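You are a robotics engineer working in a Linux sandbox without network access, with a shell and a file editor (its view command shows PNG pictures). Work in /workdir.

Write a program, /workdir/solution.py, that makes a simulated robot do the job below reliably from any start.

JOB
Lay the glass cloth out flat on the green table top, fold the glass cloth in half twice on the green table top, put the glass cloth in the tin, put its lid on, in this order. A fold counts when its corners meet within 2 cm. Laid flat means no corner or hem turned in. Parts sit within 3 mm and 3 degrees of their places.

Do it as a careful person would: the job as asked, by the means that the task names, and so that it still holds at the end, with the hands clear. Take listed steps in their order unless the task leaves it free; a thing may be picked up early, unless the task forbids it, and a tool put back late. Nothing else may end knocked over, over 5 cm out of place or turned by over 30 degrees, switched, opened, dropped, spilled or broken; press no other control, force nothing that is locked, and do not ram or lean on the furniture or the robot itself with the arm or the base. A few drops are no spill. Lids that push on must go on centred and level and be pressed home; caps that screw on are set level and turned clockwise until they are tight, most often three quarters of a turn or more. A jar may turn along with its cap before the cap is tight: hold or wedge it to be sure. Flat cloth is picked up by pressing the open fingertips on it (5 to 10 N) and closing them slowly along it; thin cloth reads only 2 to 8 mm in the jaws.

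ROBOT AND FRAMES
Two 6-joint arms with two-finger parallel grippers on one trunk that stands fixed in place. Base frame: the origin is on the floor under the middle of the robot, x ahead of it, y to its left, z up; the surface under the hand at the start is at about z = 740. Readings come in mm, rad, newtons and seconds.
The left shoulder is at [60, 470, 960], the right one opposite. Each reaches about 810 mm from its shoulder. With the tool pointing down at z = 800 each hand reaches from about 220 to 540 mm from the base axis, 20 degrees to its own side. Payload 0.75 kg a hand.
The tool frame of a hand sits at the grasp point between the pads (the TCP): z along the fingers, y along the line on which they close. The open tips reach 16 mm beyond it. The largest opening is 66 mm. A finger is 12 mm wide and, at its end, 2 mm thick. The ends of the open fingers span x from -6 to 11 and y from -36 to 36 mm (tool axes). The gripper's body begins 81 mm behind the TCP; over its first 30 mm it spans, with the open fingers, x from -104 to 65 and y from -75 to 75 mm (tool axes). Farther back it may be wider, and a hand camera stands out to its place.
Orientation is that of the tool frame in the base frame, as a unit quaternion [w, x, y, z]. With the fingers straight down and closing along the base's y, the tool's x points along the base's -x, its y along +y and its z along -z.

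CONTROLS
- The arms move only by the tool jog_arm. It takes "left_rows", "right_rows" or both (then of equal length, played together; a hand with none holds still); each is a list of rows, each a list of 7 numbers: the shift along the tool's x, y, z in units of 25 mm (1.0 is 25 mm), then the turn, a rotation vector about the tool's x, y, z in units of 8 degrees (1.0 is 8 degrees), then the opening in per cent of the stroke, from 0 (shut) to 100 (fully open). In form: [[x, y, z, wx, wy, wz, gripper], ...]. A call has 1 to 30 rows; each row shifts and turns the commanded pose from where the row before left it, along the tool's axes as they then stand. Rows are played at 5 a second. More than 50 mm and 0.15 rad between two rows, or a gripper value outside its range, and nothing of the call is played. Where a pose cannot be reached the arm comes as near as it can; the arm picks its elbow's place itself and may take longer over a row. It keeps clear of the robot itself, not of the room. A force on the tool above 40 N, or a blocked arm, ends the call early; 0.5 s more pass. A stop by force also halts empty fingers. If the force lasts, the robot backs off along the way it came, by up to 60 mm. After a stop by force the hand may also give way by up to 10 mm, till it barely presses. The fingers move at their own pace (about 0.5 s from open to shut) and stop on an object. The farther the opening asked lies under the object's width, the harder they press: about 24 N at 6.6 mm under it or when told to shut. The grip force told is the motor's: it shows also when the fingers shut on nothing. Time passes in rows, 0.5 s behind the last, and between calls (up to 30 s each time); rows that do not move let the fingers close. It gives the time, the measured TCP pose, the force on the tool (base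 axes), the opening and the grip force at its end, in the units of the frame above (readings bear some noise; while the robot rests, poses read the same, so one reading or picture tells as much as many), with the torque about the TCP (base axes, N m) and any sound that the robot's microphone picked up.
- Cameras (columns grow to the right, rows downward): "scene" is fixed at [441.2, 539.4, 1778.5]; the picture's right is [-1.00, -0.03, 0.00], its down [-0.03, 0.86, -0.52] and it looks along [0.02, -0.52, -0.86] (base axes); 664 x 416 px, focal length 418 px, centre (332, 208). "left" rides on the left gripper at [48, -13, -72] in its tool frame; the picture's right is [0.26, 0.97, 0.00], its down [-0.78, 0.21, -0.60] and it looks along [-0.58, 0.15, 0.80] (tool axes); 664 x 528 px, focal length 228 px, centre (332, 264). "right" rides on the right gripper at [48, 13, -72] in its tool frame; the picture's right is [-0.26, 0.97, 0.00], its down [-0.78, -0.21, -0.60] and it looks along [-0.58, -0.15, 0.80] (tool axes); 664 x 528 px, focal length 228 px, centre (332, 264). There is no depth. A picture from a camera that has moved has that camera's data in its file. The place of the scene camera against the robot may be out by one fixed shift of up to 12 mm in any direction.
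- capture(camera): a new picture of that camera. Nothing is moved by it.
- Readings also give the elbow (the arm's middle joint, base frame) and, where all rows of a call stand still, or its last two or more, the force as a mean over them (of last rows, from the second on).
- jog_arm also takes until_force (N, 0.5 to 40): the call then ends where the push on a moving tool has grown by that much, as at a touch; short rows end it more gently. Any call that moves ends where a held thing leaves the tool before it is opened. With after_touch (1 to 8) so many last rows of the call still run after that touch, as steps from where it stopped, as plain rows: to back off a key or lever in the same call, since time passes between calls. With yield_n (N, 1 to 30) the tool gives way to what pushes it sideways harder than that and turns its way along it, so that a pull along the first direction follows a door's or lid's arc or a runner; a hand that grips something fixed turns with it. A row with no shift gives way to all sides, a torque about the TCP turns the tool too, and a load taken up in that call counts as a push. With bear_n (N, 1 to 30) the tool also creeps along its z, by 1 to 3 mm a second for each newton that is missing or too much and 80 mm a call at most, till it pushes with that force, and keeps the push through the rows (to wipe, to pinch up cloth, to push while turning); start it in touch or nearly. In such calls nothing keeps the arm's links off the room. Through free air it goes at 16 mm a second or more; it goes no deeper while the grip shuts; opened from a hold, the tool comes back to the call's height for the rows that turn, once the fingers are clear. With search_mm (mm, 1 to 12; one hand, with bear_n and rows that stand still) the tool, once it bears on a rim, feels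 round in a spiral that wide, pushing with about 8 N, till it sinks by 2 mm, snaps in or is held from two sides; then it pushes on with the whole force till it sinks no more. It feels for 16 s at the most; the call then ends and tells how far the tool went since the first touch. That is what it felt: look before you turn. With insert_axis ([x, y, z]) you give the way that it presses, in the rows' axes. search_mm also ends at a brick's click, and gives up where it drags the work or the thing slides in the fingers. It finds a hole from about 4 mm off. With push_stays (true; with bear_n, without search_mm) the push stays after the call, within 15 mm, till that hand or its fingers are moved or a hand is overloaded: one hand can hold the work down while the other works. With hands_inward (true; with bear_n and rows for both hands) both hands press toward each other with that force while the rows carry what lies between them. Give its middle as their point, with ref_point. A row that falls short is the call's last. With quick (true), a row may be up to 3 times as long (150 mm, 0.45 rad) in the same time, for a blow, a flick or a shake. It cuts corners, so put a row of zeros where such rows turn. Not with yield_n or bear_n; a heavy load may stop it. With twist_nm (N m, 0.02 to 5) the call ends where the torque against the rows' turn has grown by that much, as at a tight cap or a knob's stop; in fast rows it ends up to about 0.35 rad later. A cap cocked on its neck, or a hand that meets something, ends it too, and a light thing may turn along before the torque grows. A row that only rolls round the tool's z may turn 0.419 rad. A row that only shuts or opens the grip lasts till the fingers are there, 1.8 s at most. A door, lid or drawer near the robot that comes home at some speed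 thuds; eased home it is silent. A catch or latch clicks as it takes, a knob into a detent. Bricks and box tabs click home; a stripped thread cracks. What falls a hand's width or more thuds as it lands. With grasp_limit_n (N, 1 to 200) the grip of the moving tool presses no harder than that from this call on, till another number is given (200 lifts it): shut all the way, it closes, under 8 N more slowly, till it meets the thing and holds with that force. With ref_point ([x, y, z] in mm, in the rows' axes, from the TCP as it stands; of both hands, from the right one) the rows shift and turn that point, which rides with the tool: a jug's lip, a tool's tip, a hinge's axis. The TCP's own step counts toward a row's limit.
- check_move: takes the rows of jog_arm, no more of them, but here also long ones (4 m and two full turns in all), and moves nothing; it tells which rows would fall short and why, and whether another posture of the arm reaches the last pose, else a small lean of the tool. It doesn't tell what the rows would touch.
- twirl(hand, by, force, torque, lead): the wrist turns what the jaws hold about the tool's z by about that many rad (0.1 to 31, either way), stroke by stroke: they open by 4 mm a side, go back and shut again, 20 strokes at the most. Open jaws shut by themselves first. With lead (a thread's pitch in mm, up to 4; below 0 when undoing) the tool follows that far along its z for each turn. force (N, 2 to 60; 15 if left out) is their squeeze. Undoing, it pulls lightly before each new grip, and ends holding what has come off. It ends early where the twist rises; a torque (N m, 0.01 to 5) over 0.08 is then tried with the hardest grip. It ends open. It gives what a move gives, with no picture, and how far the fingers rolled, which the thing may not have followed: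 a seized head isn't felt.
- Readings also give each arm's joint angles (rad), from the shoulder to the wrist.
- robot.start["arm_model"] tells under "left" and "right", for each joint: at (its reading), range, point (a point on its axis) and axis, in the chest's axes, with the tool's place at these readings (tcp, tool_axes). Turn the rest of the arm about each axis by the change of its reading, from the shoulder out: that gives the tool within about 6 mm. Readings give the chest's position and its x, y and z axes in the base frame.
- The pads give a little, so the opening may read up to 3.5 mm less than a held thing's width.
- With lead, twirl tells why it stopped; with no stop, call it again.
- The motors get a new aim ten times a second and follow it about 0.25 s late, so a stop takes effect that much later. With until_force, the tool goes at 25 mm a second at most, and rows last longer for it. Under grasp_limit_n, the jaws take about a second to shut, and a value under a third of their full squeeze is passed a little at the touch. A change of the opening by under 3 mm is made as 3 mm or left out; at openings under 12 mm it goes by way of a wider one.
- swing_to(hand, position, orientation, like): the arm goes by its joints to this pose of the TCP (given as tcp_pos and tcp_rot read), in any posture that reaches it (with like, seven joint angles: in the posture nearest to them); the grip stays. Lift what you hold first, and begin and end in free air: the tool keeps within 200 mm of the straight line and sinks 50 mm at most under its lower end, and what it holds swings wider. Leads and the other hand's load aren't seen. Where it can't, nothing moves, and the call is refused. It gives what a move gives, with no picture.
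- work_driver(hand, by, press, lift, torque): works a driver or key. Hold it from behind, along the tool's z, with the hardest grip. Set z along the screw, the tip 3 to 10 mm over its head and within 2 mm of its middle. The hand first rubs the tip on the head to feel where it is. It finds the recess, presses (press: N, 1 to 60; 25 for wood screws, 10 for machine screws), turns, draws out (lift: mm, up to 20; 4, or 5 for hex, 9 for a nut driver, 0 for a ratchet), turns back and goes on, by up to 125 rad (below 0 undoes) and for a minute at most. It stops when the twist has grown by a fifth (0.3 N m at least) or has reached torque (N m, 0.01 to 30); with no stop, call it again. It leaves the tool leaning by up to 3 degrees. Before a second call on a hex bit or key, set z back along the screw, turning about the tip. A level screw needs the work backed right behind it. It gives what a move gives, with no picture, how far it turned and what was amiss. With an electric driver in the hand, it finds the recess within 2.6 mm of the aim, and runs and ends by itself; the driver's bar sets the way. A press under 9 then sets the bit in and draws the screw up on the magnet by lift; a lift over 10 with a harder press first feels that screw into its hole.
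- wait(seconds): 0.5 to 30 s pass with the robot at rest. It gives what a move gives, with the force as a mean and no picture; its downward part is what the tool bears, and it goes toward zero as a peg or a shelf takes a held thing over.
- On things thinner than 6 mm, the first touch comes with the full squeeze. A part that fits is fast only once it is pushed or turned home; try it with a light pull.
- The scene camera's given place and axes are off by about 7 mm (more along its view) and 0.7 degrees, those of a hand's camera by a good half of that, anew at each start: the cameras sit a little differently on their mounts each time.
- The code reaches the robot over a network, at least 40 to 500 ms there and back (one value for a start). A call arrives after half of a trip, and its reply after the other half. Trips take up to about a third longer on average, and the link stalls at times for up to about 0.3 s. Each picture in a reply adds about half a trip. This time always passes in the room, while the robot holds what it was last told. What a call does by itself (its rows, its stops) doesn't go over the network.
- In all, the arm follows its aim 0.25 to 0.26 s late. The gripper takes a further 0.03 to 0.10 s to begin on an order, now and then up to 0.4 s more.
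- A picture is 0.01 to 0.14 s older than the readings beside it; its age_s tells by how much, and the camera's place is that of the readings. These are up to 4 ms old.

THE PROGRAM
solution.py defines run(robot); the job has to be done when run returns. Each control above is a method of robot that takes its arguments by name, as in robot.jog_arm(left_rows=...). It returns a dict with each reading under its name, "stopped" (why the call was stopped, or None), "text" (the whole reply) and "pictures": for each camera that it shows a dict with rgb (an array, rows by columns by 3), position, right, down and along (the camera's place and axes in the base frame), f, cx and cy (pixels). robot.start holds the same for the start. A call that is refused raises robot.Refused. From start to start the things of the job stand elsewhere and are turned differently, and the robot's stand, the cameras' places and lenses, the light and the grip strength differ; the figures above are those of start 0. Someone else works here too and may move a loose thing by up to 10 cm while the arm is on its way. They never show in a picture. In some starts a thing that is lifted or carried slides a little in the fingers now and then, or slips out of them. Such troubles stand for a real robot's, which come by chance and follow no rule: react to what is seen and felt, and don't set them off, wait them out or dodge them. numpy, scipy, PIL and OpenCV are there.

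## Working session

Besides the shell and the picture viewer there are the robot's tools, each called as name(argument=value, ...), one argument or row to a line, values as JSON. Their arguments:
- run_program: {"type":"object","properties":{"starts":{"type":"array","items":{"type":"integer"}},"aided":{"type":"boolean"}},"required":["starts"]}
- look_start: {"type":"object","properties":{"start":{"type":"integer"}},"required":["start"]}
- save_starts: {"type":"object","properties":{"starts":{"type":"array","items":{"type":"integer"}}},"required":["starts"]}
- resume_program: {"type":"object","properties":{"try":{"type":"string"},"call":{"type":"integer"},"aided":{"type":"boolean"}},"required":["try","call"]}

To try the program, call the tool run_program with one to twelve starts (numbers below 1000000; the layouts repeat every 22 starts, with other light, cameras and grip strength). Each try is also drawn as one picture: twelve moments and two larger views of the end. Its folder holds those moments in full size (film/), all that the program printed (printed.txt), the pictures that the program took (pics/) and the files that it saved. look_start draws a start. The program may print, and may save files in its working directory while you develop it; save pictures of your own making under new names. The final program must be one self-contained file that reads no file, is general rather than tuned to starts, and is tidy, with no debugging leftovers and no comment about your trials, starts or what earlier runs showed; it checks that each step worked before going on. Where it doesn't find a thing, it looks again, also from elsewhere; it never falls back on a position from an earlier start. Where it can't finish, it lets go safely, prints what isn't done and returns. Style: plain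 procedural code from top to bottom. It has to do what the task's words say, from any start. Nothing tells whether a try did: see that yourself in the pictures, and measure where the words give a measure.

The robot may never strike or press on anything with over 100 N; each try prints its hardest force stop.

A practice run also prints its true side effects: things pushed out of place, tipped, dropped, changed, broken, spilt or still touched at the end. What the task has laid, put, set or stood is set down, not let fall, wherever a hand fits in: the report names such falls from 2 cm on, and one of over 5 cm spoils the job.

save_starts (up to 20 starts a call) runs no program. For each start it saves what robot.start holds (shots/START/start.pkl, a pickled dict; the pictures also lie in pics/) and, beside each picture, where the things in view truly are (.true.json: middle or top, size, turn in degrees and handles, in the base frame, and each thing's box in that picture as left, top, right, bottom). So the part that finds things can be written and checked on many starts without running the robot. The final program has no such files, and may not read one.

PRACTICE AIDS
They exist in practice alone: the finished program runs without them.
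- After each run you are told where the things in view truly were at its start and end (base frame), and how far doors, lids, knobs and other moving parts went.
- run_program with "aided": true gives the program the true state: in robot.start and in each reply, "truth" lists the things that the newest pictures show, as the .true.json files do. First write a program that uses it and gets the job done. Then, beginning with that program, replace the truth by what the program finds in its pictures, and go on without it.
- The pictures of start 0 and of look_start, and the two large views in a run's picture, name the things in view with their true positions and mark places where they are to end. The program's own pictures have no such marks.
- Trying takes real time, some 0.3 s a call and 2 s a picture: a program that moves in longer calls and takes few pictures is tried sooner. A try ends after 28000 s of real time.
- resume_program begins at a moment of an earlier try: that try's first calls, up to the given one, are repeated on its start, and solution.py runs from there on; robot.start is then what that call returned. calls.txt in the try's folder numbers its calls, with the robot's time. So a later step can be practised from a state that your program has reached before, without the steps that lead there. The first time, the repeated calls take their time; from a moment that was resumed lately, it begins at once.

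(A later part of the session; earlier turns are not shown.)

```bash
cd /workdir; sed -n 305,335p dev/parts/p5.py; cat dev/parts/p3.py; cat dev/dbg.py; cat dev/x29.py; cat dev/pn.py
```

```text
    draw_up(HANDS)


def ways_to_slide(hand, start, pivot, shift, turn, floor):
    """The ways (tips, axes, cost) in which a hand can turn what it presses at start about pivot and shift it."""
    shares = np.linspace(0, 1, 7)
    tips = np.array([at(pivot + share ** 1.5 * shift + about_z(share * turn)[:2, :2] @ (start - pivot), floor)
                     for share in shares])
    for askew in range(-60, 61, 20):
        headings = azimuth(hand, tips[3]) + askew + (shares - 0.5) * turn
        tilts = [least_tilt(hand, tip, heading, margin=8) for tip, heading in zip(tips, headings)]
        if None not in tilts:
            yield tips, tool_axes(headings, tilts), max(tilts) + 0.1 * abs(askew)


def plan_slide(starts, *motion):
    """The cheapest ways by hand in which the hands slide the cloth without touching each other, or None."""
    pairings = product(*(ways_to_slide(hand, start, *motion) for hand, start in starts.items()))
    for ways in sorted(pairings, key=lambda ways: sum(cost for *_, cost in ways)):
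        poses = {hand: list(zip(tips, axes)) for hand, (tips, axes, _) in zip(starts, ways)}
        balls = [[arm_balls(hand, *pose) for pose in poses[hand]] for hand in poses]
        if len(balls) == 1 or min(map(gap_between, *balls)) > 28:
            return poses
    return None


def slide(choices, pivot, shift, floor=TABLE):
    """Press the open fingertips on the cloth, then turn it about pivot and shift it on the floor.

    Of the choices (places by hand, turn) the first that the hands can follow is taken. Returns whether there is one.
    """

# ---------------------------------------------------------------- seeing the cloth

def table_view(shots, centre, half, cell, z=TABLE + 2):
    """A plan of the table about centre, each cell from the picture that sees it best.

    It holds the cloth's outline in steps of 1 mm, counter-clockwise, for each point
    of it whether bare table is seen beside it, and how red the cloth is in each cell.
    """
    steps = np.arange(-half, half + cell / 2, cell)
    grid = np.dstack(np.meshgrid(centre[0] + steps, centre[1] + steps, [z]))
    best, share, red = np.zeros((3,) + grid.shape[:2])
    picture = np.zeros(grid.shape, np.uint8)  #D
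    for shot in shots:
        pixels = (project(shot, grid) - 0.5).astype(np.float32)
        tinware = cv2.morphologyEx(shot["blue"].astype(np.uint8), cv2.MORPH_OPEN, np.ones((7, 7)))
        lining = shot["lining"] & (floor_at(centre) > TABLE)
        masks = shot["white"] & ~lining, shot["green"] | lining | (tinware > 0)
        known = cv2.morphologyEx((masks[0] | masks[1]).astype(np.uint8), cv2.MORPH_OPEN, np.ones((3, 3)))
        white, green = (cv2.remap((mask * known).astype(np.float32), pixels, None, cv2.INTER_LINEAR)
                        for mask in masks)
        ray = camera_pose(shot)[0] - grid
        merit = (white + green > 0.8) * ray[..., 2] ** 2 / np.linalg.norm(ray, axis=2) ** 3
        picture[(merit > best) | (best == 0)] = cv2.remap(shot["rgb"], pixels, None, cv2.INTER_LINEAR)[(merit > best) | (best == 0)]  #D
        share = np.where(merit > best, white / (white + green + 1e-6), share)
        red = np.where(merit > best, cv2.remap(shot["red"], pixels, None, cv2.INTER_LINEAR), red)
        best = np.maximum(best, merit)
    on_top = np.all((grid[..., :2] > state["top"][0] + 8) & (grid[..., :2] < state["top"][1] + 3), axis=2)
    view = {"origin": grid[0, 0, :2], "cell": cell, "known": (best > 0) & on_top, "outline": None}
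    view["rgb"] = picture  #D
    cloth = (view["known"] & (share > 0.5)).astype(np.uint8)
    bare = (view["known"] & (share <= 0.5)).astype(np.uint8)
    view["cloth"], view["red"] = cloth.astype(float), cloth * red
    size = 2 * int(1 + 4 / cell) + 1
    cloth = cv2.morphologyEx(cloth, cv2.MORPH_CLOSE, np.ones((size, size))) & (1 - bare)
    blobs = outlines(cloth)
    if not blobs or cv2.contourArea(blobs[0]) * cell ** 2 < 400:
        return view
    ring = blobs[0][::-1]
    seen = cv2.dilate(bare, np.ones((size + 4, size + 4)))[ring[:, 1], ring[:, 0]]
    ring = gaussian_filter1d(view["origin"] + cell * ring, 0.8, axis=0, mode="wrap")
    arc = np.r_[0, np.cumsum(np.linalg.norm(np.diff(ring, axis=0), axis=1))]
    even = np.arange(0.0, arc[-1])
    view["outline"] = np.c_[np.interp(even, arc, ring[:, 0]), np.interp(even, arc, ring[:, 1])]
    view["seen"] = np.interp(even, arc, seen) > 0.5
    moments = cv2.moments(view["outline"].astype(np.float32))
    view["area"] = moments["m00"]
    view["centre"] = np.array([moments["m10"], moments["m01"]]) / moments["m00"]
    return view


def opening_angles(outline, span):
    """The inner angle at each point of an outline, between the points span mm either side."""
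    ahead = np.roll(outline, -span, axis=0) - outline
    behind = np.roll(outline, span, axis=0) - outline
    angles = (bearing(behind.T) - bearing(ahead.T)) % 360
    return angles, bearing(ahead.T) + angles / 2


def corners_of(view, widest=150):
    """The pointed places of the cloth's outline."""
    outline = view["outline"]
    if outline is None:
        return []
    fine, _ = opening_angles(outline, 14)
    middle, inward = opening_angles(outline, 30)
    coarse, _ = opening_angles(outline, 60)
    pointed = (fine + middle) / 2
    corners = []
    for index in np.argsort(pointed):
        if pointed[index] > widest:
            break
        around = np.arange(index - 22, index + 23) % len(outline)
        if pointed[index] <= pointed[around].min() and view["seen"][around[10:-10]].mean() > 0.8:
            corners.append({"place": outline[index], "inward": inward[index], "index": index,
                            "angles": np.array([fine[index], middle[index], coarse[index]])})
    return corners


def redness(view, starts, inward):
    """How red the cloth is, on average, along a line from each of the starts toward that bearing."""
    points = starts[:, None] + np.arange(6.0, 56.0)[:, None] * direction(inward)
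    cells = ((points - view["origin"]) / view["cell"]).T[::-1]
    red, cloth = (map_coordinates(view[key], cells, order=1).sum(axis=0) for key in ("red", "cloth"))
    return red / np.maximum(cloth, 20)


def first_stripe(view, corner, along, across):
    """How far from a corner the stripes begin that cross one of its edges, and how regular they are (0 to 0.7)."""
    steps = np.arange(8.0, 8 + 2 * STRIPE_PITCH)
    red = redness(view, corner + steps[:, None] * along, bearing(across))
    wave = (red - red.mean()) @ np.exp(2j * np.pi * steps / STRIPE_PITCH)
    return np.angle(wave) / (2 * np.pi) * STRIPE_PITCH, abs(wave) / (np.abs(red - red.mean()).sum() + 1e-6)


def depth_inside(view, place, inward):
    """How far a place lies inside the edge of the cloth that has this inward direction, or None."""
    if view["outline"] is None:
        return None
    run = np.array([inward[1], -inward[0]])
    heading = unit(np.roll(view["outline"], -3, axis=0) - np.roll(view["outline"], 3, axis=0))
    offsets = place - view["outline"]
    edge = view["seen"] & (heading @ run > 0.85) & (np.abs(offsets @ run) < 35)
    return np.median(offsets[edge] @ inward) if edge.sum() > 8 else None


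def rectangle(view, angle):
    """The corners of a rectangle of cloth whose far side lies toward about that bearing.

    They are the near left, near right, far right and far left one, each where two sides
    would meet. A corner tells how far the cloth falls short of it and how bent the side after it is.
    """
    outline = view["outline"]
    angle += wrapped(cv2.minAreaRect(outline.astype(np.float32))[2] - angle, 90)
    ends = [np.argmax(outline @ direction(angle + turn)) for turn in (135, 225, 315, 45)]
    lines, bends = [], []
    for first, last in zip(ends, np.roll(ends, -1)):
        side = np.roll(outline, -first, axis=0)[:(last - first) % len(outline)]
        if len(side) < 60:
            return None
        side = side[len(side) // 7:-(len(side) // 7)]
        normal = np.linalg.svd(side - side.mean(axis=0), full_matrices=False)[2][1]
        lines.append(np.r_[normal, side.mean(axis=0) @ normal])
        bends.append(np.abs(side @ normal - lines[-1][2]).max())
    meeting = np.stack([np.roll(lines, 1, axis=0), lines], axis=1)
    if np.abs(np.linalg.det(meeting[..., :2])).min() < 0.7:
        return None
    places = np.linalg.solve(meeting[..., :2], meeting[..., 2:])[..., 0]
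    ahead = np.roll(places, -1, axis=0) - places
    inward = unit(ahead) - np.roll(unit(ahead), 1, axis=0)
    return [{"place": place, "inward": bearing(way), "side": np.linalg.norm(side), "bend": bend,
             "missing": -cv2.pointPolygonTest(outline.astype(np.float32), place.tolist(), True)}
            for place, way, side, bend in zip(places, inward, ahead, bends)]

# ---- debugging only
import pickle as _pk, time as _tm, os as _os
_D={'caps':[],'t0':_tm.time(),'truth':{},'log':None}
def _fmt(x):
    if isinstance(x,np.ndarray): return '['+' '.join(_fmt(v) for v in x)+']'
    if isinstance(x,(float,np.floating)): return '%.1f'%x if abs(x)>=3 else '%.2f'%x
    if isinstance(x,(list,tuple)): return '('+' '.join(_fmt(v) for v in x)+')'
    if isinstance(x,dict): return ' '.join('%s=%s'%(k,_fmt(v)) for k,v in x.items())
    return str(x)
def note(*a):
    if _D['log'] is None: _D['log']=open(_os.environ.get('DLOG','log.txt'),'a')
    _D['log'].write('%5.1f '%state.get('readings',{}).get('time',0)+' '.join(_fmt(x) for x in a)+'\n'); _D['log'].flush()
def posture(R):
    h,r,t=Rotation.from_matrix(R@np.diag([-1.,1,-1])).as_euler('ZXY',degrees=True); return 'hd %.0f tl %.0f ro %.0f'%(h,-t,r)
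def trace(hands):
    r=state['readings']; _D['calls']=_D.get('calls',0)+1
    for h in hands:
        p,R=pose_of(h); a=aim_of(h)[0]
        note('  .',h[0],p,'lag',p-a,posture(R),'F',np.array(r[h+'_force']),'g',r[h+'_grip_width'],'w%.0f'%(_tm.time()-_D['t0']))
def record(camera,reply):
    for t in reply.get('truth') or []:
        if 'centre' in t: _D['truth'][t['name']]=t
    _D['caps'].append(dict(cam=camera,truth=reply.get('truth'),read={k:v for k,v in state['readings'].items() if k not in('pictures','text','truth','arm_model')},pic={k:v for k,v in reply['pictures'][camera].items() if k!='rgb'},
       cal=dict(offsets={k:v.copy() for k,v in state['offsets'].items()},mount=dict(state['mount']),tin=state.get('tin'),top=state.get('top'))))
    _pk.dump(_D['caps'],open('caps.pkl','wb'))
def true_cloth(tag,fresh=False):
    if fresh: record('scene',state['robot'].capture(camera='scene'))
    c=_D['truth'].get('glass cloth')
    if c: note('TRUE',tag,'open',c['lies_open'],'top',c['top_z'],np.array(c['own_corners']).astype(int).tolist())
    return c and np.array(c['own_corners'])
def true_thing(name):
    t=_D['truth'].get(name)
    if t: note('TRUE',name,t['centre'],t['yaw'],'tilt',t['tilt'])
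def draw(tag,view,marks=(),lines=()):
    im=view['rgb'].copy(); im[~view['known']]//=2
    def px(p): return tuple(int(round(v)) for v in ((np.array(p[:2])-view['origin'])/view['cell']))
    if view.get('outline') is not None:
        for p in view['outline']: 
            u=px(p)
            if 0<=u[1]<im.shape[0] and 0<=u[0]<im.shape[1]: im[u[1],u[0]]=(255,255,0)
    for m in marks: cv2.circle(im,px(m),3,(255,0,255),1)
    for a,b in lines: cv2.line(im,px(a),px(b),(0,0,255),1)
    c=_D['truth'].get('glass cloth')
    im=cv2.resize(im,(330,330),interpolation=cv2.INTER_AREA if im.shape[0]>330 else cv2.INTER_LINEAR); k=330/view['rgb'].shape[0]
    im=np.ascontiguousarray(im.transpose(1,0,2)[::-1,::-1])
    if c:
        for i,p in enumerate(c['own_corners']):
            u=px(p); u=(int(330-u[1]*k),int(330-u[0]*k)); cv2.drawMarker(im,u,(0,0,0),cv2.MARKER_CROSS,7); cv2.putText(im,str(i),(u[0]+3,u[1]-3),0,.4,(0,0,0))
    _D['n']=_D.get('n',0)+1
    cv2.imwrite('%s%03d_%s.png'%(_os.environ.get('DPRE','d'),_D['n'],tag),im[...,::-1])
def dump_state(tag):
    d={k:v for k,v in state.items() if k not in('robot','sightings','readings','pressed')}
    d['sightings']=[dict(s,views=[({k:v for k,v in sh.items() if k not in('rgb','smooth','green','blue','white','red')},e) for sh,e in s['views']]) for s in state['sightings']]
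    _pk.dump(d,open('state_%s.pkl'%tag,'wb')); note('STATE',tag)
def start_no():
    return int(_os.getcwd().split('start')[-1].split('_')[0])
def resume(robot,path):
    state.clear(); state.update(_pk.load(open(path,'rb'))); state.update(robot=robot,readings=robot.start,adrift=set(HANDS)); state['pinched']={}
    if not state.get('sightings'): state['sightings']=[]; globals()['calibrate']=lambda:None
    state['aim']={h:read_pose(h) for h in HANDS}
    state['opening']={h:(0. if grip_width(h)<14 else min(100.,grip_width(h)/.65)) for h in HANDS}
def variant(name):
    for k in range(999):
        try: _os.makedirs('/workdir/cnt/%s_%d'%(name,k)); note('VARIANT',k); return k
        except FileExistsError: pass
def closeup(tag,hand,place,half=70):
    draw(tag,table_view([snap(hand)],np.array(place[:2],float),half,0.5))
def pairs(tag):
    c=true_cloth(tag,True); d=sorted(round(float(np.linalg.norm(c[i]-c[j]))) for i in range(4) for j in range(i))
    note('PAIRS',tag,d[:2] if d[2]>100 and d[1]<100 else d)
_D['limit']=1e9
def out_of_time():
    if state['readings']['time']>_D['limit']: raise Unfinished('debug time limit')
def ends(tag,spots=None):
    hand=state["free"]; c=true_cloth(tag,True)
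    if c is None: return
    if tag=='taken': _D['near']=list(np.argsort(distance(c[:,:2],spots[hand]['place']))[:2])
    near=_D['near']; far=[i for i in range(4) if i not in near]; tip=pose_of(hand)[0]; m=[1,SIDE[hand],1]
    ref=at(c[far,:2].mean(axis=0),TABLE) if tag not in('taken','lifted') else tip
    f=lambda p:((p-ref)*m).round().astype(int).tolist()
    note('ENDS',tag,hand[0],'top',*[f(c[i]) for i in near],'low',*[f(c[i]) for i in far],'hp %.0f lp %.0f'%(distance(*c[near]),distance(*c[far])),'max %.0f xy %.0f'%(max(distance(a,b) for a in c for b in c),max(distance(a[:2],b[:2]) for a in c for b in c)),'tip',f(tip),'ref',ref.round().astype(int).tolist(),'g',[grip_width(h) for h in (hand,OTHER[hand])])
    if tag in("up","done","back"): snap(hand)

_run,_fc,_hl=run,folded_corners,hand_lid_over
def folded_corners(view):
    r=_fc(view); c=true_cloth('chk')
    d=sorted(float(np.linalg.norm((c[i]-c[j]))) for i in range(4) for j in range(i))
    in_tin=square_distance(view['centre'],state['tin'])<100
    worst=d[1] if state['folds']==1 else d[5]; note('JUDGE','tin' if in_tin else state['folds'],bool(r),worst)
    return r
def hand_lid_over():
    if state['readings']['time']>480: raise Unfinished('debug time limit')
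    return _hl()
def run(robot):
    _D['limit']=540
    _run(robot)
# pn.py pad|strip RUN.. : pinch traces
import sys,re,glob,numpy as np
num=lambda s:[float(v) for v in re.findall(r'-?\d+\.?\d*',s)]
kind=sys.argv[1]
for d in sum((sorted(glob.glob('/workdir/runs/%s_start*'%r),key=lambda p:int(p.split('start')[-1])) for r in sys.argv[2:]),[]):
    L=open(d+'/log.txt').read().split('\n')
    for i,l in enumerate(L):
        if ' closed ' not in l: continue
        r=[x for x in L[:i] if ' ROUND ' in x]
        if not r or r[-1].split()[2]!={'pad':'2','strip':'1'}[kind]: continue
        j0=max(j for j in range(i) if ' ROUND ' in L[j])
        if kind=='pad' and not any('PADBEFORE' in x for x in L[j0:i]): continue
        if kind=='strip':
            t=[x for x in L[i:i+60] if 'ENDS taken' in x]
            if not t or 'left=' not in l or 'right=' not in l: continue
            h=t[0].split()[3]
        else: h='r'
        H={'l':'left','r':'right'}[h]
        jp=max(j for j in range(i) if ' pressed ' in L[j] and H+'=' in L[j])
        f=num(L[jp].split(H+'=')[1])[:4]; dep=[x for x in L[jp:i] if 'depth '+H in x]
        tr=[num(x.split('. '+h)[1]) for x in L[jp-2:i] if '  . '+h in x]
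        tr=[tr[0]]+[t for t in tr[1:] if t[-2]<tr[0][-2]-5]
        k=1 if kind=='pad' else 0
        s=' '.join('[g%2.0f in%+3.0f F%2.0f]'%(t[12],t[k]+t[12]/2-tr[0][k]-tr[0][12]/2,t[11]) for t in tr[1:3])
        lif=num([x for x in L[i:] if ' lifted (' in x][0].split('lifted')[1])[0 if h!='r' or kind=='pad' else 1]
        res=''
        if kind=='strip':
            nx=[x for x in L[i:] if 'ENDS out' in x or 'ENDS back' in x]; res=nx[0].split()[2] if nx else ''
            res+=' '+t[0].split('top')[1].split('low')[0]
            c=[x for x in L[j0-3:j0+3] if 'TRUE NOW' in x]; c=np.array([num(g) for g in re.findall(r'\(([-\d ]+)\)',c[0])]); n=c[np.argsort(c[:,0])[:2]]; n=n[np.argsort(-n[:,2])]
            res+=' top-bot %s'%(n[0]-n[1]).astype(int).tolist()
        print(d.split('/')[-1].replace('_start',':').ljust(7),h,'%3.0f'%float(l.split()[0]),'F%5.1f z%4.1f ro%3.0f d%5s'%(f[3],f[2],tr[0][8],dep[0].split()[-1] if dep else ''),s,'%4.1f>%4.1f'%(tr[-1][12],lif),'L' if any('LOST' in x for x in L[jp:i]) else ' ',res)
```

```bash
cd /workdir; python3 dev/pn.py pad 050 049 048 2>&1 | cut -c1-260
```

```text
050:29  r 415 F  5.0 z 4.0 ro  8 d  8.8 [g22 in +3 F 5] [g13 in +0 F 2]  6.5> 3.5   
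050:35  r 400 F 14.9 z 3.0 ro  7 d  8.3 [g24 in-21 F 5] [g23 in +5 F 6]  2.0> 2.0 L 
050:35  r 437 F 13.6 z 3.4 ro  7 d  9.1 [g27 in-18 F 4] [g24 in +6 F 1]  2.3> 2.3 L 
050:35  r 479 F 15.4 z 3.1 ro  7 d  7.9 [g37 in -8 F 2] [g25 in -7 F12]  4.2> 2.6 L 
050:35  r 521 F 15.4 z 3.2 ro  7 d  7.6 [g24 in-21 F 3] [g24 in +8 F 2]  6.1> 4.8 L 
050:36  r 512 F  7.6 z 2.2 ro  7 d  9.5 [g25 in-11 F12] [g14 in +1 F 3]  5.5> 1.8   
050:36  r 547 F 12.0 z 1.3 ro  7 d  9.2 [g26 in-13 F25] [g16 in-16 F17]  2.1> 1.8   
050:39  r 332 F 11.0 z 2.5 ro  7 d  8.0 [g27 in-14 F25] [g15 in-14 F18]  6.3> 2.7   
050:39  r 363 F  9.9 z 2.5 ro  7 d 10.4 [g26 in-13 F23] [g14 in-10 F14]  3.0> 3.0   
050:39  r 391 F 10.3 z 2.8 ro  7 d  9.2 [g26 in-12 F23] [g13 in -5 F 4]  2.7> 2.7 L 
050:39  r 424 F 14.2 z 2.6 ro  7 d 10.5 [g26 in-13 F28] [g14 in -2 F 2]  6.3> 2.5 L 
049:0   r 320 F 13.5 z 3.6 ro  5 d 23.9 [g26 in-14 F28] [g13 in -2 F 5]  5.7> 3.0 L 
049:0   r 362 F 11.6 z 2.9 ro  5 d 24.5 [g30 in-26 F 2] [g26 in -5 F18]  8.7> 8.4 L 
049:1   r 373 F  8.1 z 3.2 ro  7 d  8.5 [g22 in-11 F 2] [g22 in-11 F 2]  6.7> 4.2 L 
049:2   r 454 F  7.7 z 2.6 ro  5 d 23.9 [g22 in -9 F 3] [g24 in -4 F15] 10.6> 9.9 L 
049:3   r 490 F 13.8 z 2.8 ro  7 d  7.7 [g25 in-21 F 6] [g24 in+10 F 7]  9.0> 8.4 L 
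049:4   r 544 F 12.6 z 2.5 ro  5 d 23.7 [g36 in-22 F 1] [g26 in-13 F28]  5.9> 3.1 L 
049:5   r 357 F  7.5 z 2.4 ro  8 d  9.3 [g23 in -5 F16] [g14 in -6 F10]  9.0> 8.3   
049:6   r 335 F  9.0 z 3.3 ro  6 d 21.7 [g23 in -9 F 1] [g23 in -9 F 2]  9.3> 8.4 L 
049:7   r 377 F  8.9 z 4.0 ro  8 d 11.7 [g25 in -4 F18] [g13 in -6 F 2]  8.6> 7.9 L 
049:8   r 336 F 15.7 z 2.8 ro  5 d 23.4 [g31 in-21 F11] [g25 in -4 F13]  9.9> 3.6 L 
049:9   r 390 F  6.6 z 3.4 ro  7 d 10.0 [g25 in -6 F18] [g14 in -1 F 2] 10.1> 9.8 L 
049:10  r 377 F  8.0 z 2.8 ro  5 d 24.3 [g24 in-22 F 4] [g26 in -6 F21]  3.3> 3.3 L 
049:10  r 413 F 12.9 z 2.2 ro  4 d 25.5 [g23 in-20 F 2] [g24 in -7 F15]  6.3> 5.5 L 
```

```bash
cd /workdir; awk '$1>=316 && $1<=340' runs/050_start39/log.txt | cut -c1-200; echo; awk '$1>=343 && $1<=372' runs/049_start5/log.txt | cut -c1-200
```

```text
318.1   . r [422.3 -371.1 1074.6] lag [-3.4 -0.75 -6.0] hd 16 tl -1 ro 0 F [-4.0 -1.00 -2.10] g 65.9 w1247
318.1 find right tin (0.23 [414.4 -373.9 0.02]) 135
318.1 calibrated scene=[5.0 4.6 1.36 0.08 -0.42 -0.15] left=[1.20 0.05 -0.18 -1.40 1.02 -2.87] right=[-1.80 -0.61 0.78 5.8 -2.04 -0.78] left=[-4.3 -5.9 1.14] right=[6.6 0.39 -4.2] ([541.8 266.7 50.8] 
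318.1 TRUE tin (410.0 -380.0 765.0) -90.0 tilt 0
320.8   . l [150.4 201.3 923.8] lag [0.42 1.28 -6.2] hd -70 tl -1 ro 0 F [1.50 -3.3 0.10] g 65.9 w1251
320.8 TRUE PADBEFORE open 0.27 top 758.0 ((298 -24 743) (306 -18 754) (303 -31 746) (298 -26 741))
320.8 PAIRS PADBEFORE (3 9 9 15 16 17)
323.4   . r [396.0 -195.0 814.6] lag [2.22 -2.98 -0.40] hd 2 tl -0 ro 7 F [0.20 -0.10 0.70] g 65.9 w1254
323.4 corner right [393.8 -194.7] ()
325.0   . r [391.0 -182.6 758.1] lag [-2.32 0.10 -0.94] hd 2 tl -1 ro 7 F [-0.90 0.40 1.60] g 46.0 w1257
326.8   . r [394.3 -184.5 758.1] lag [-1.38 -1.69 -0.90] hd 3 tl -0 ro 7 F [0.50 0.10 1.00] g 46.0 w1260
326.8 landing right=[0.94 -1.79 18.1]
328.4   . r [393.7 -186.2 742.5] lag [0.90 -1.00 2.82] hd 2 tl -0 ro 7 F [-1.70 -0.90 16.2] g 46.2 w1264
328.4 pressed right=([-1.97 -3.5 2.54] 11.0)
328.4 depth right 8.0
330.2   . r [396.0 -190.0 742.4] lag [4.1 -25.8 1.13] hd 1 tl -2 ro 10 F [-11.0 -19.7 24.7] g 26.6 w1274
331.2   . r [396.4 -185.0 741.6] lag [4.5 -20.7 0.27] hd 0 tl -1 ro 10 F [-7.1 -13.6 18.2] g 15.4 w1280
332.4   . r [397.4 -169.5 744.8] lag [5.5 -5.3 3.5] hd 1 tl 0 ro 12 F [-1.20 -4.6 13.1] g 6.3 w1288
332.4 closed right=([1.75 13.3 4.8] 6.3)
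334.0   . r [393.0 -168.4 748.4] lag [-1.80 -6.6 -5.6] hd 2 tl -1 ro 11 F [-0.60 -2.20 3.0] g 2.70 w1298
334.0 lifted (2.70)
334.0 TRUE PADTAKEN open 0.25 top 763.0 ((296 -15 743) (303 -11 754) (301 -28 747) (296 -17 741))
334.0 PAIRS PADTAKEN (3 13 14 14 16 18)
334.0 grips 2.70
335.1   . r [393.3 -168.1 748.5] lag [-1.48 -6.3 -1.90] hd 2 tl -1 ro 11 F [-1.70 -3.2 3.5] g 2.70 w1305
336.3   . r [392.9 -167.3 746.5] lag [-1.88 -5.5 -3.9] hd 2 tl -1 ro 11 F [-0.40 -2.00 2.60] g 41.6 w1308
337.7   . r [389.4 -169.6 816.1] lag [-5.4 -7.8 -16.9] hd 2 tl -2 ro 10 F [0.30 0.10 -3.7] g 41.6 w1310

343.7   . l [152.0 198.8 927.1] lag [2.03 -1.15 -2.86] hd -70 tl 0 ro 0 F [2.00 -3.1 -0.20] g 65.5 w1325
343.7 TRUE PADBEFORE open 0.27 top 760.0 ((489 70 741) (486 54 743) (485 55 741) (492 61 745))
343.7 PAIRS PADBEFORE (2 9 10 10 16 16)
346.2   . r [393.5 -101.3 821.7] lag [1.82 1.35 6.7] hd -2 tl 0 ro 7 F [1.20 1.00 1.30] g 66.0 w1329
346.2 corner right [391.5 -105.4] ()
347.7   . r [390.4 -92.6 762.2] lag [-1.56 3.6 3.2] hd -2 tl 0 ro 7 F [-1.00 -1.50 2.00] g 46.0 w1333
349.5   . r [393.7 -94.5 764.9] lag [0.19 5.3 5.9] hd -2 tl 0 ro 7 F [-1.00 -0.40 0.80] g 46.0 w1334
349.5 landing right=[1.75 1.70 24.9]
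351.3   . r [390.9 -97.5 744.0] lag [0.47 5.7 5.7] hd -2 tl 0 ro 7 F [0.00 0.00 2.40] g 46.0 w1340
351.3 pressed right=([-2.63 2.31 4.0] -0.53)
352.6   . r [390.8 -97.8 742.4] lag [2.23 7.5 8.8] hd -2 tl 1 ro 8 F [1.70 1.90 9.2] g 46.0 w1347
352.6 pressed right=([-2.75 1.97 2.44] 7.5)
352.6 depth right 9.3
354.3   . r [393.5 -90.9 741.6] lag [4.0 -6.6 9.0] hd -3 tl -0 ro 11 F [-8.3 -11.6 16.2] g 23.0 w1365
355.1   . r [394.8 -87.8 740.8] lag [5.3 -3.4 8.2] hd -3 tl -0 ro 12 F [-5.8 -8.2 9.9] g 14.0 w1372
357.0   . r [396.9 -83.4 741.4] lag [7.4 0.93 8.8] hd -3 tl 1 ro 12 F [-1.20 -2.80 7.4] g 9.0 w1382
357.0 closed right=([3.4 16.4 1.35] 9.0)
358.6   . r [392.1 -81.5 747.9] lag [-2.38 -2.71 -6.1] hd -2 tl -1 ro 11 F [-1.40 -2.40 -1.60] g 8.3 w1391
358.6 lifted (8.3)
358.6 TRUE PADTAKEN open 0.26 top 766.0 ((489 73 741) (486 58 743) (486 58 741) (491 60 746))
358.6 PAIRS PADTAKEN (2 6 7 14 15 15)
358.6 grips 8.3
363.6   . r [410.9 -353.0 757.4] lag [3.4 8.0 1.44] hd -2 tl 0 ro 1 F [1.90 1.30 0.20] g 8.3 w1427
363.6 TRUE INTIN open 0.26 top 774.0 ((501 -190 748) (497 -192 747) (497 -193 745) (505 -208 750))
363.6 PAIRS INTIN (2 5 6 18 18 19)
363.6 grips 8.3
364.5   . r [411.5 -352.8 757.3] lag [4.0 8.2 3.3] hd -2 tl 0 ro 1 F [0.60 0.70 1.50] g 8.3 w1432
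365.7   . r [411.6 -353.5 757.0] lag [4.1 7.5 3.0] hd -2 tl 0 ro 1 F [-0.40 0.20 1.60] g 30.1 w1438
367.0   . r [403.1 -357.0 832.5] lag [-4.5 4.0 -7.5] hd -2 tl -1 ro 0 F [-1.30 0.50 -2.50] g 30.1 w1441
369.0   . r [415.1 -289.6 1081.2] lag [-2.65 -2.36 0.59] hd 27 tl -0 ro 0 F [-5.5 -2.20 -2.90] g 66.0 w1443
369.0 find right tin (0.29 [407.3 -292.1 0.28]) 120
369.0 calibrated scene=[0.37 -8.9 -16.3 0.10 0.72 -0.41] left=[-0.03 -0.31 0.18 -0.46 -0.94 0.28] right=[-0.39 0.18 -0.04 0.60 1.02 1.83] left=[-3.5 3.2 -0.12] right=[-1.85 -3.1 0.64] ([556.6 360.8 43
369.0 TRUE tin (410.0 -294.0 765.0) -90.0 tilt 0
369.0 TRUE TIN open 0.27 top 767.0 ((500 -190 748) (497 -191 747) (497 -193 745) (505 -207 750))
369.0 PAIRS TIN (3 3 5 17 18 18)
369.0 in tin 97.4 0.30
369.0 folded? ([197.5 185.8 183.4 181.9] [-2.23 1.82 6.8 1.31] [5.1 3.8 1.49 5.5])
369.0 TRUE chk open 0.27 top 767.0 ((500 -190 748) (497 -191 747) (497 -193 745) (505 -207 750))
369.0 JUDGE tin False 17.9
```

```bash
cd /workdir; ls runs | sed 's/_.*//' | sort -u | tr '\n' ' '; echo; for r in $(seq -w 020 048); do python3 dev/pn.py pad $r 2>/dev/null | cut -c1-200; done; grep -l PADTAKEN runs/*/log.txt | wc -l; grep -h '"pad":' dev/parts_v*/p5.py | sed 's/.*"pad"/pad/' | cut -c1-80; ls -d dev/parts_v*
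```

```text
003 004 005 006 007 008 009 010 011 012 013 014 015 016 017 018 019 020 021 022 023 024 025 026 027 028 029 030 031 032 033 034 035 036 037 038 039 040 041 042 043 044 045 046 047 048 049 050 
33
pad: (4, 44.0, 0.0, 29.0), "ear": (1, 14.0, 0.0, 0.0)}
pad: (4, 28.0, -10.0, 0.0)}
pad: (4, 42.0, -10.0, 0.0, 0.0)}
pad: (4, 42.0, -10.0, 0.0, 0.0, 1.0),
pad: (4, 42.0, -10.0, 0.0, 0.0, 1.0),
pad: (4, 66.0, -9.0, 0.0, 4.8, 1.0),
pad: (4, 46.0, -13.0, 0.0, 7.0, 1.0),
pad:
pad: (4, 44.0, -12.0, 17.0)}
pad: (4, 44.0, 0.0, 29.0)}
dev/parts_v1
dev/parts_v10
dev/parts_v11
dev/parts_v12
dev/parts_v13
dev/parts_v14
dev/parts_v15
dev/parts_v16
dev/parts_v2
dev/parts_v3
dev/parts_v4
dev/parts_v5
dev/parts_v6
dev/parts_v7
dev/parts_v8
dev/parts_v9
```

```bash
cd /workdir; for f in $(grep -l PADTAKEN runs/*/log.txt | grep -v -e 049_ -e 050_); do echo "== $f"; grep -n -B14 'TRUE PADTAKEN' $f | grep -e pressed -e closed -e ' lifted ' -e ' \. r' | tail -7 | grep -e pressed -e closed -e lifted | cut -c1-120 | tr '\n' '|'; echo; grep -e 'PAIRS PADB' -e 'PAIRS PADT' -e 'PAIRS INTIN' $f | cut -c1-60 | tr '\n' '|'; echo; done | cut -c1-420 | head -70
```

```text
== runs/034_start9/log.txt
13-346.2 pressed right=([0.67 1.08 4.2] 16.4)|17-351.7 closed right=([5.6 2.41 5.1] 11.0 0.00)|
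353.0 PAIRS PADTAKEN (5 13 13 14 14 14)|369.7 PAIRS INTIN (18 103 119 193 240 244)|
== runs/035_start9/log.txt
13-346.3 pressed right=([-0.31 -1.06 5.3] 18.0)|17-353.0 closed right=([9.2 0.85 6.0] 8.4 0.00)|
354.3 PAIRS PADTAKEN (7 11 14 14 17 17)|372.6 PAIRS INTIN (4 24 27 33 36 58)|
== runs/036_start9/log.txt
13-345.8 pressed right=([-1.18 0.03 4.4] 17.0)|17-357.3 closed right=([0.75 6.2 4.3] 6.2 0.00)|
359.1 PAIRS PADTAKEN (11 13 21 31 36 38)|377.5 PAIRS INTIN (14 73)|
== runs/037_start9/log.txt
25-364.1 pressed right=([-0.84 2.39 2.96] 18.2)|31-372.4 closed right=([4.4 5.2 3.7] 8.2 0.00)|
374.3 PAIRS PADTAKEN (5 11 12 14 16 16)|384.8 PAIRS INTIN (6 10 13 14 19 25)|
== runs/038_start9/log.txt
25-364.1 pressed right=([-0.68 2.39 2.95] 18.3)|31-372.7 closed right=([4.9 3.4 3.6] 9.8 0.00)|
373.9 PAIRS PADTAKEN (5 12 14 15 15 17)|384.3 PAIRS INTIN (7 10 15 19 19 25)|
== runs/039_start4/log.txt
371-373.6 pressed right=([4.3 1.92 1.93] 5.4)|377-386.9 closed right=([-0.81 -1.85 2.71] 6.3 0.00)|
388.8 PAIRS PADTAKEN (2 25 25 39 53 53)|395.5 PAIRS INTIN (9 21 26 49 50 59)|
== runs/040_start0/log.txt
725-519.6 pressed right=([2.56 2.15 2.95] 10.5)|729-523.8 closed right=([3.6 2.06 3.1] 9.1)|731-525.4 lifted (4.2)|
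525.4 PAIRS PADTAKEN (5 9 11 33 34 39)|530.4 PAIRS INTIN (2 9 9 38 39 45)|
== runs/040_start13/log.txt
387-313.0 pressed right=([2.64 1.38 3.3] 11.9)|391-317.5 closed right=([3.3 0.63 3.7] 6.4)|393-319.1 lifted (5.4)|
319.1 PAIRS PADTAKEN (5 16 20 25 27 29)|324.4 PAIRS INTIN (5 16 17 31 34 46)|
== runs/041_start1/log.txt
612-491.2 pressed right=([-0.75 -0.96 1.04] 13.7)|617-498.9 closed right=([2.57 -1.94 1.90] 1.30)|619-500.6 lifted (1.30)|
500.6 PAIRS PADTAKEN (13 18 25 30 34 42)|
== runs/041_start3/log.txt
607-465.8 pressed right=([-2.26 2.88 7.6] 15.2)|611-469.7 closed right=([2.35 1.39 7.6] 2.30)|613-471.5 lifted (2.00)|
471.5 PAIRS PADTAKEN (17 64)|
== runs/041_start7/log.txt
507-489.5 pressed right=([-0.69 -1.18 4.3] 15.6)|511-499.3 closed right=([0.74 -0.41 4.4] 6.3)|513-501.2 lifted (1.70)|
501.2 PAIRS PADTAKEN (12 13 14 38 48 50)|
== runs/041_start9/log.txt
516-477.9 pressed right=([-0.22 1.61 4.4] 15.3)|520-488.5 closed right=([1.80 2.68 4.6] 7.2)|522-490.4 lifted (5.0)|
490.4 PAIRS PADTAKEN (8 25 40 45 58 64)|
== runs/042_start0/log.txt
522-384.6 pressed right=([3.6 1.84 3.3] 5.9)|526-388.5 closed right=([4.4 15.2 3.3] 7.6)|528-390.0 lifted (4.9)|
390.0 PAIRS PADTAKEN (3 7 10 11 12 14)|395.2 PAIRS INTIN (2 5 6 7 10 12)|
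== runs/043_start6/log.txt
578-411.6 pressed right=([-2.39 1.54 2.54] 15.5)|582-420.5 closed right=([0.01 17.1 3.0] 7.8)|584-422.1 lifted (5.6)|
422.1 PAIRS PADTAKEN (5 16 19 19 22 23)|427.7 PAIRS INTIN (5 18 19 19 20 22)|
== runs/043_start9/log.txt
356-327.2 pressed right=([0.72 0.67 2.76] 14.7)|360-332.9 closed right=([2.28 18.0 2.51] 10.8)|362-334.8 lifted (9.6)|
334.8 PAIRS PADTAKEN (10 15 18 19 20 25)|341.0 PAIRS INTIN (13 32 41 48 57 60)|
== runs/044_start13/log.txt
489-371.7 pressed right=([-2.11 0.67 2.86] 11.0)|493-376.4 closed right=([-1.13 14.8 3.3] 10.6)|495-378.1 lifted (9.8)|
378.1 PAIRS PADTAKEN (8 9 11 13 13 16)|383.3 PAIRS INTIN (5 9 12 17 18 19)|
== runs/048_start3/log.txt
551-407.3 pressed right=([-4.1 0.45 2.98] 9.5)|556-416.4 closed right=([0.17 14.7 4.0] 4.9)|558-417.8 lifted (2.00)|
417.8 PAIRS PADTAKEN (2 9 9 12 14 15)|423.0 PAIRS INTIN (3 16 17 36 37 37)|
== runs/048_start9/log.txt
429-411.6 pressed right=([1.41 2.37 3.2] 6.5)|434-417.4 closed right=([0.05 15.1 3.6] 2.20)|436-419.2 lifted (2.20)|
419.2 PAIRS PADTAKEN (2 4 5 12 14 15)|425.6 PAIRS INTIN (2 9 9 32 32 34)|
```

```bash
cd /workdir; cat dev/lay.py | head -30; python3 dev/lay.py 049 | cut -c1-220; python3 dev/lay.py 050 | cut -c1-220; python3 dev/pn.py strip 049 050 | cut -c1-200; diff dev/parts_v15/p6.py dev/parts/p6.py | grep -v '#D' | head -120
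```

```text
# lay.py RUN : layer offsets (along outward, sideways outward, z) of T,O relative to the low pair at each stage
import sys,re,glob,ast,numpy as np
for d in sorted(glob.glob('/workdir/runs/%s_start*'%sys.argv[1]),key=lambda p:int(p.split('start')[-1])):
    L=open(d+'/log.txt').read().split('\n'); near=None; last=None; out=[]; sp=None
    for i,l in enumerate(L):
        w=l.split()
        if len(w)<3: continue
        if w[1]=='TRUE' and 'open' in w:
            last=np.array([[float(v) for v in g.split()] for g in re.findall(r'\(([-\d ]+)\)',l)]) if '(' in l else None
        if w[1]=='ENDS' and w[2]=='out':
            near=np.argsort(-last[:,2])[:2]; far=[k for k in range(4) if k not in near]; side=1 if w[3]=='l' else -1; order=None
        tag=w[2] if w[1] in('ENDS','PAIRS') else None
        if near is not None and tag in('done','PADBEFORE','PADTAKEN','TIN','JOG0','JOG1','TJOG0','TJOG1'):
            o,s=(np.array([1,0,0]),np.array([0,side,0])) if tag in('done','JOG0','JOG1') else (np.array([0,1,0]),np.array([-side,0,0]))
            ref=last[far].mean(0)
            if order is None: order=sorted(near,key=lambda k:last[k]@o)
            t=' '.join('%d,%d'%((last[k]-ref)@o,(last[k]-ref)@s) for k in order)+' lp%d m%d'%(np.linalg.norm(last[far[0]]-last[far[1]]),max(np.linalg.norm(a-b) for a in last for b in last))
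            if max(np.linalg.norm(a-b) for a in last for b in last)<70 and (not out or out[-1].split(' ',1)[1]!=t): out.append(('\n    ' if tag=='done' else '')+tag[:4].replace('PADT','take').replace('PADB','bef')+tag[4:]*(tag[0]=='T')+' '+t)
        if w[1]=='OUT': near=None
    print(d.split('start')[-1],' | '.join(out))
0 
    done 0,-3 26,-6 lp5 m27 | bef 0,-4 25,-12 lp6 m28 | take -8,-2 26,-13 lp5 m36 | bef -6,-1 26,-13 lp5 m35 | take -12,2 25,-16 lp6 m42 | TIN -15,-3 32,-5 lp4 m47
1 
    done 15,-4 20,-10 lp1 m24 | bef 15,-4 20,-9 lp1 m24 | take 10,-5 17,-10 lp1 m22 | TIN -3,-3 3,-10 lp2 m18
2 
    done 21,1 28,-1 lp5 m31 | bef 20,-4 28,-7 lp5 m31 | take 19,-5 28,-8 lp4 m31 | TIN -2,3 14,-3 lp2 m20
3 
    done 4,4 25,3 lp8 m29 | bef 5,3 25,-1 lp7 m29 | take 2,4 23,-2 lp8 m27 | TIN -10,1 12,-6 lp5 m23
4 
    done 4,2 22,3 lp15 m26 | bef 3,1 21,0 lp16 m25 | take -1,0 21,0 lp15 m26
5 
    done 6,6 16,3 lp1 m16 | bef 6,6 15,3 lp2 m16 | take 2,5 15,3 lp2 m15 | TIN -15,8 2,3 lp2 m18
6 
    done 18,-19 22,-15 lp3 m28 | bef 21,-17 25,-12 lp4 m29 | take 14,-19 25,-14 lp3 m30 | TIN -7,-13 4,-15 lp1 m26
7 
    done -3,12 2,10 lp13 m18 | bef -4,13 3,10 lp12 m19 | take -6,11 2,10 lp13 m19 | TIN -15,13 -2,9 lp8 m23
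8 
    done -11,2 -5,0 lp2 m17 | bef -10,1 -4,0 lp2 m17 | take -18,-5 -6,-3 lp3 m21 | TIN -19,-9 -6,-13 lp3 m23
9 
    done 15,-10 18,-5 lp6 m22 | bef 15,-11 19,-6 lp6 m22 | take 9,-10 16,-7 lp6 m20 | TIN -10,-4 9,-6 lp4 m21
10 
    done 13,5 29,2 lp3 m30 | bef 13,3 29,-2 lp3 m30 | take 10,0 27,-4 lp3 m28 | bef 10,0 28,-3 lp3 m29 | take 0,6 25,-3 lp3 m27 | TIN -9,12 13,5 lp8 m23
16 
27 
29 
    done -14,0 -9,3 lp1 m20 | bef -14,-1 -9,2 lp1 m19 | take -25,-2 -9,2 lp1 m27 | TIN -39,6 -21,4 lp3 m40
30 
33 
34 
35 
    done -8,8 -2,7 lp3 m14 | bef -9,9 -2,7 lp4 m15 | take -18,8 -3,7 lp4 m21 | take -22,12 -3,7 lp4 m26 | bef -22,12 -2,7 lp3 m26 | take -23,12 -3,6 lp4 m27 | take -24,11 -3,5 lp4 m28 | TIN -33,13 0,1 lp3 m37
36 
    done -6,-8 0,-10 lp9 m15 | bef -6,-9 0,-10 lp8 m16 | take -17,-9 -1,-10 lp9 m22 | bef -16,-9 -1,-10 lp8 m21 | take -20,-6 -1,-10 lp8 m22
37 
    done 0,7 12,10 lp2 m17
38 
    done -17,0 4,1 lp11 m25
39 
    done -4,-8 10,-5 lp2 m14 | JOG0 -4,-8 10,-5 lp2 m14 | JOG1 -4,-5 8,-8 lp2 m17 | bef -6,-5 7,-8 lp2 m17 | take -12,-5 5,-7 lp2 m18 | bef -12,-5 5,-8 lp2 m18 | take -23,1 4,-8 lp2 m29 | bef -22,0 4,-9 lp2 m28 | take -2
40 
41 
    done 0,16 17,16 lp1 m24
049:0   l 243 F  5.4 z 3.1 ro -3 d  7.6 [g23 in -0 F 9] [g13 in -2 F 8]  6.1> 2.7   out  (-4 10 11) (-4 2 18)  top-bot [4, -5, 13]
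049:1   l 287 F 11.3 z 1.6 ro -3 d  9.1 [g24 in +0 F12] [g14 in -1 F10]  4.2> 2.9   out  (-4 11 -1) (-5 6 13)  top-bot [2, -3, 3]
049:2   l 351 F  6.3 z 0.4 ro -3 d  6.5 [g24 in +2 F 9] [g13 in +0 F 8]  6.3> 6.2   out  (-7 8 0) (-7 -2 17)  top-bot [9, -8, 16]
049:3   l 272 F  9.7 z 1.6 ro -2 d  5.4 [g24 in +0 F14] [g14 in -1 F11]  6.4> 2.0   back  (-1 0 20) (1 -4 -2)  top-bot [-3, -3, 5]
049:3   l 319 F  7.8 z 1.4 ro -2 d  6.0 [g24 in +1 F14] [g15 in +0 F 3]  1.7> 1.7 L back  (-1 -1 20) (-3 -7 -5)  top-bot [0, 8, 9]
049:3   l 364 F  7.6 z 1.4 ro -2 d  5.1 [g24 in +1 F14] [g14 in -2 F 3]  2.0> 2.0 L back  (-11 11 -3) (0 -1 21)  top-bot [-2, 2, 10]
049:3   l 415 F  7.1 z 1.3 ro -2 d  8.6 [g24 in +1 F14] [g14 in +0 F 2]  2.6> 2.6 L out  (0 10 11) (1 4 31)  top-bot [-6, 0, 11]
049:4   l 426 F  7.3 z 4.4 ro -3 d  8.9 [g22 in -1 F10] [g13 in -2 F 8]  2.8> 2.4   out  (-2 13 6) (-2 2 12)  top-bot [-2, 2, 4]
049:5   r 286 F 12.3 z 1.6 ro  3 d  9.2 [g24 in +4 F11] [g13 in +2 F11]  2.3> 2.3   out  (1 14 14) (3 7 24)  top-bot [0, -2, 6]
049:6   l 255 F 11.2 z-0.5 ro -3 d  5.6 [g25 in +2 F13] [g13 in -0 F10]  2.5> 2.2   out  (4 3 15) (3 -2 5)  top-bot [-3, 1, 9]
049:7   r 275 F 11.6 z 3.0 ro  3 d  9.8 [g25 in +4 F11] [g12 in +1 F10]  5.3> 3.0   out  (-3 8 7) (-2 7 5)  top-bot [5, -5, 3]
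049:8   r 266 F 10.5 z 1.5 ro  2 d  7.3 [g24 in +4 F13] [g14 in +2 F11]  2.3> 2.3   out  (3 17 12) (4 16 13)  top-bot [-5, -1, 0]
049:9   l 289 F 12.7 z 3.2 ro -3 d  5.5 [g24 in +0 F14] [g14 in -2 F11]  6.7> 2.4   out  (-2 9 10) (0 11 11)  top-bot [7, -1, 5]
049:10  l 283 F 11.1 z 0.7 ro -3 d  8.0 [g23 in -1 F12] [g13 in -3 F11]  2.6> 2.2   out  (6 14 12) (6 1 29)  top-bot [1, -2, 7]
050:29  r 334 F  6.8 z 2.9 ro  3 d  6.3 [g17 in +2 F10] [g13 in +1 F 9]  4.0> 2.9   out  (-11 0 -8) (-2 13 11)  top-bot [-1, 1, 5]
050:30  r 283 F  9.7 z 1.7 ro  3 d  4.5 [g19 in +1 F 2] [g19 in +2 F 9]  5.3> 1.5 L back  (-10 6 -6) (3 9 12)  top-bot [1, 3, 5]
050:30  r 340 F  8.8 z 1.2 ro  2 d  5.1 [g19 in +3 F12] [g14 in +3 F14]  1.5> 1.5   back  (-6 6 -2) (4 8 11)  top-bot [0, -3, 5]
050:30  r 389 F  8.1 z 0.9 ro  3 d  6.4 [g18 in +2 F13] [g14 in +3 F10]  1.5> 1.5   back  (-9 3 -3) (5 9 12)  top-bot [-1, -3, 6]
050:30  r 443 F 11.3 z 1.1 ro  3 d  5.3 [g17 in +1 F14] [g12 in +1 F12]  2.0> 2.0   back  (-14 8 -3) (4 8 8)  top-bot [1, -5, 6]
050:33  l 504 F 11.8 z 1.4 ro -3 d  6.5 [g18 in +0 F13] [g16 in -0 F14]  6.2> 1.9   back  (-15 5 -7) (1 16 13)  top-bot [-7, 3, 10]
050:33  l 564 F  6.7 z 1.2 ro -3 d  3.2 [g19 in +1 F10] [g12 in +0 F 7]  6.5> 1.7   back  (-6 2 -4) (2 12 11)  top-bot [-8, 6, 1]
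050:34  l 209 F  9.2 z 2.5 ro -3 d  7.3 [g17 in -1 F 3] [g17 in +1 F14]  1.8> 1.6 L back  (-19 16 -8) (-5 13 17)  top-bot [4, 0, 5]
050:34  l 260 F  6.9 z 1.6 ro -2 d  6.4 [g17 in -1 F10] [g14 in +1 F10]  5.7> 1.6   back  (-17 2 -4) (-3 3 10)  top-bot [-1, 4, 3]
050:34  l 326 F  6.8 z 2.4 ro -3 d  6.9 [g19 in -0 F15] [g14 in -0 F13]  5.5> 1.9   back  (-3 6 14) (-3 2 -2)  top-bot [1, 5, 4]
050:34  l 372 F  7.2 z 1.2 ro -2 d  6.4 [g19 in -0 F11] [g13 in -1 F10]  1.9> 1.9   back  (-16 18 -4) (-2 4 13)  top-bot [-2, -1, 4]
050:35  l 297 F 14.3 z 4.8 ro -3 d  6.8 [g19 in +1 F 4] [g19 in +2 F 5]  7.0> 2.5 L out  (-1 21 12) (0 20 14)  top-bot [6, -3, 12]
050:36  l 343 F 11.4 z 4.5 ro -3 d  8.8 [g17 in -3 F14] [g14 in -2 F11]  3.1> 2.1   back  (-10 17 2) (-4 33 13)  top-bot [4, 0, 2]
050:36  l 418 F  8.3 z 4.1 ro -3 d 2.99 [g17 in -1 F12] [g14 in -1 F11]  2.3> 2.3   out  (3 8 8) (2 3 3)  top-bot [3, 2, 1]
050:37  l 295 F 12.5 z 3.0 ro -4 d  4.0 [g17 in -1 F10] [g14 in +1 F 9]  6.7> 2.0   back  (-20 1 -3) (-1 0 -7)  top-bot [-4, 3, 2]
050:37  l 371 F  9.3 z 2.1 ro -3 d  7.2 [g18 in -2 F12] [g12 in -2 F11]  6.1> 2.3   out  (-2 1 7) (3 17 14)  top-bot [-2, 9, 1]
050:38  l 459 F 12.8 z 1.5 ro -4 d  4.9 [g18 in +0 F16] [g15 in +1 F16]  1.9> 1.6   back  (-8 15 0) (-3 18 12)  top-bot [-5, 1, 9]
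050:38  l 507 F 14.0 z 1.8 ro -4 d  7.0 [g19 in +1 F13] [g13 in +1 F13]  6.2> 1.9   back  (-9 15 -1) (-4 17 13)  top-bot [-6, 1, 1]
050:38  l 557 F -0.2 z13.9 ro -3 d  5.4 [g19 in +3 F 2] [g14 in +2 F 2]  0.0> 0.0   out  (-10 28 8) (-6 26 8)  top-bot [-13, -2, 2]
050:39  l 228 F 10.0 z 2.7 ro -4 d  5.9 [g18 in -3 F12] [g14 in -2 F 1]  3.0> 3.0 L out  (0 15 12) (1 9 19)  top-bot [7, 0, 3]
050:40  l 544 F  9.4 z 2.2 ro -3 d  5.9 [g19 in -3 F11] [g14 in -3 F 9]  1.9> 1.9   back  (-4 5 12) (-5 -10 7)  top-bot [2, 5, 7]
050:41  l 275 F 11.0 z 2.0 ro -3 d  8.8 [g18 in -2 F12] [g14 in -1 F12]  4.6> 2.6 L out  (-7 10 25) (-8 21 8)  top-bot [-7, 2, 0]
6c6,7
< GRIP_DEPTH = 28.0
---
> GRIP_DEPTH = 29.0
> FOLD_GAP = 18.0
62c63
<     goal = np.array([458.0, max(0.0, beside_tin() + 130) + 0.3 * min(state["middle"], 0)])
---
>     goal = np.array([458.0, max(0.0, beside_tin() + 172) + 0.3 * min(state["middle"], 0)])
74c75
< def end_spots(corners):
---
> def end_spots(view, corners):
77c78,79
<     It is noted which hand gets the corner at which the layers lie free of each other.
---
>     It is noted which hand gets the corner at which the layers lie free of each other,
>     how long the strip is and how far from this end its stripes begin.
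84a87,89
>     state["length"] = np.mean([distance(one["place"], other["place"]) for one, other in zip(near, far)])
>     state["first stripe"] = first_stripe(view, joined["place"], *joined["edges"])[0]
107a113
>     Returns how far beyond its place the hem is seen at the free corner, or None.
117c123
<     level = cv2.Rodrigues(np.radians(6.5) * np.cross(UP, way))[0]
---
>     level, beyond = cv2.Rodrigues(np.radians(6.5) * np.cross(UP, way))[0], {}
122c128,129
---
>         beyond[hand] = depth and depth + (place - hem[hand][:2]) @ way[:2]
127a135
>     return beyond[state["free"]]
192,194c200,202
<     goals = short_of(*end, span, GRIP_DEPTH, 15)
<     trail = (aim_of(free)[0] - pose_of(free)[0]) * [1, 1, 0]
<     move({hand: (goals[hand] + trail, None, None) for hand in HANDS}, speed=50, rest=1)
---
>     goals = short_of(*end, span, GRIP_DEPTH, 17)
>     trail = {hand: aim_of(hand)[0] - pose_of(hand)[0] for hand in HANDS}
>     move({hand: (goals[hand] + at(trail[free], trail[hand][2]), None, None) for hand in HANDS}, speed=50, rest=1)
200c208
<     brush_open(short_of(*end, span - 4, 0, 0, inset=17), 1)
---
>     state["overshoot"] = brush_open(short_of(*end, span - 4, 0, 0, inset=17), 1) or 0.0
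205,211c213,247
< def corners_meet(view, corners):
<     """Whether the top layer's stripes run straight up to the free corner of cloth that is folded twice."""
<     beside, corner, behind = (corners[k]["place"] for k in ((2, 3, 0) if state["free"] == "left" else (3, 2, 1)))
<     edges = unit(behind - corner), unit(beside - corner)
<     stripes = [first_stripe(view, corner, *ways) for ways in (edges, edges[::-1])]
<     return all(-10 < start < 15 and regularity > 0.5 for start, regularity in stripes)
---
> def free_corner(corners):
>     """The corner of cloth folded twice at which its own four corners lie."""
>     return corners[3 if state["free"] == "left" else 2]
> 
> 
> def top_layer_offset(view, corners):
>     """How far the top layer ends short of the free corner, lengthwise and sideways, as its stripes tell.
> 
>     It is endless if they don't run straight up to that corner.
>     """
>     spot = corner_spot(free_corner(corners), state["spine"])
>     stripes = [first_stripe(view, spot["place"], *edges) for edges in (spot["edges"], spot["edges"][::-1])]
>     starts, regularity = np.transpose(stripes)
>     offset = wrapped(starts - [state["first stripe"], -1.5] - 12, STRIPE_PITCH) + 12
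>     return offset if regularity.min() > 0.45 else np.full(2, np.inf)
> 
> 
> def even_up(corners, step):
>     """Stroke the top layer out by step toward the hem that shows beyond it, which the outer finger holds down."""
>     spot = dict(corner_spot(free_corner(corners), state["spine"], "hem", care=5.0), opening=step + 11)
>     for hand in sorted(HANDS, key=lambda hand: distance(state["shoulder"][hand][:2], spot["place"])):
>         axes = hover_over({hand: spot})
>         if axes:
>             set_grip([hand], spot["opening"])
>             press_on({hand: spot}, axes)
>             tip, outward = aim_of(hand)[0], -at(spot["edges"][0], 0)
>             count = int(np.ceil((step - 2) / 4.5))
>             follow({hand: [(tip + stroke / 2 * outward, None, spot["opening"] - stroke)
>                            for stroke in np.linspace(0, step - 2, count + 1)[1:]]}, rest=3)
>             draw_up([hand], floor_at(spot["place"]))
>             return
228c264
<     return corners if state["folds"] == 1 or corners_meet(view, corners) else None
---
>     return corners
```

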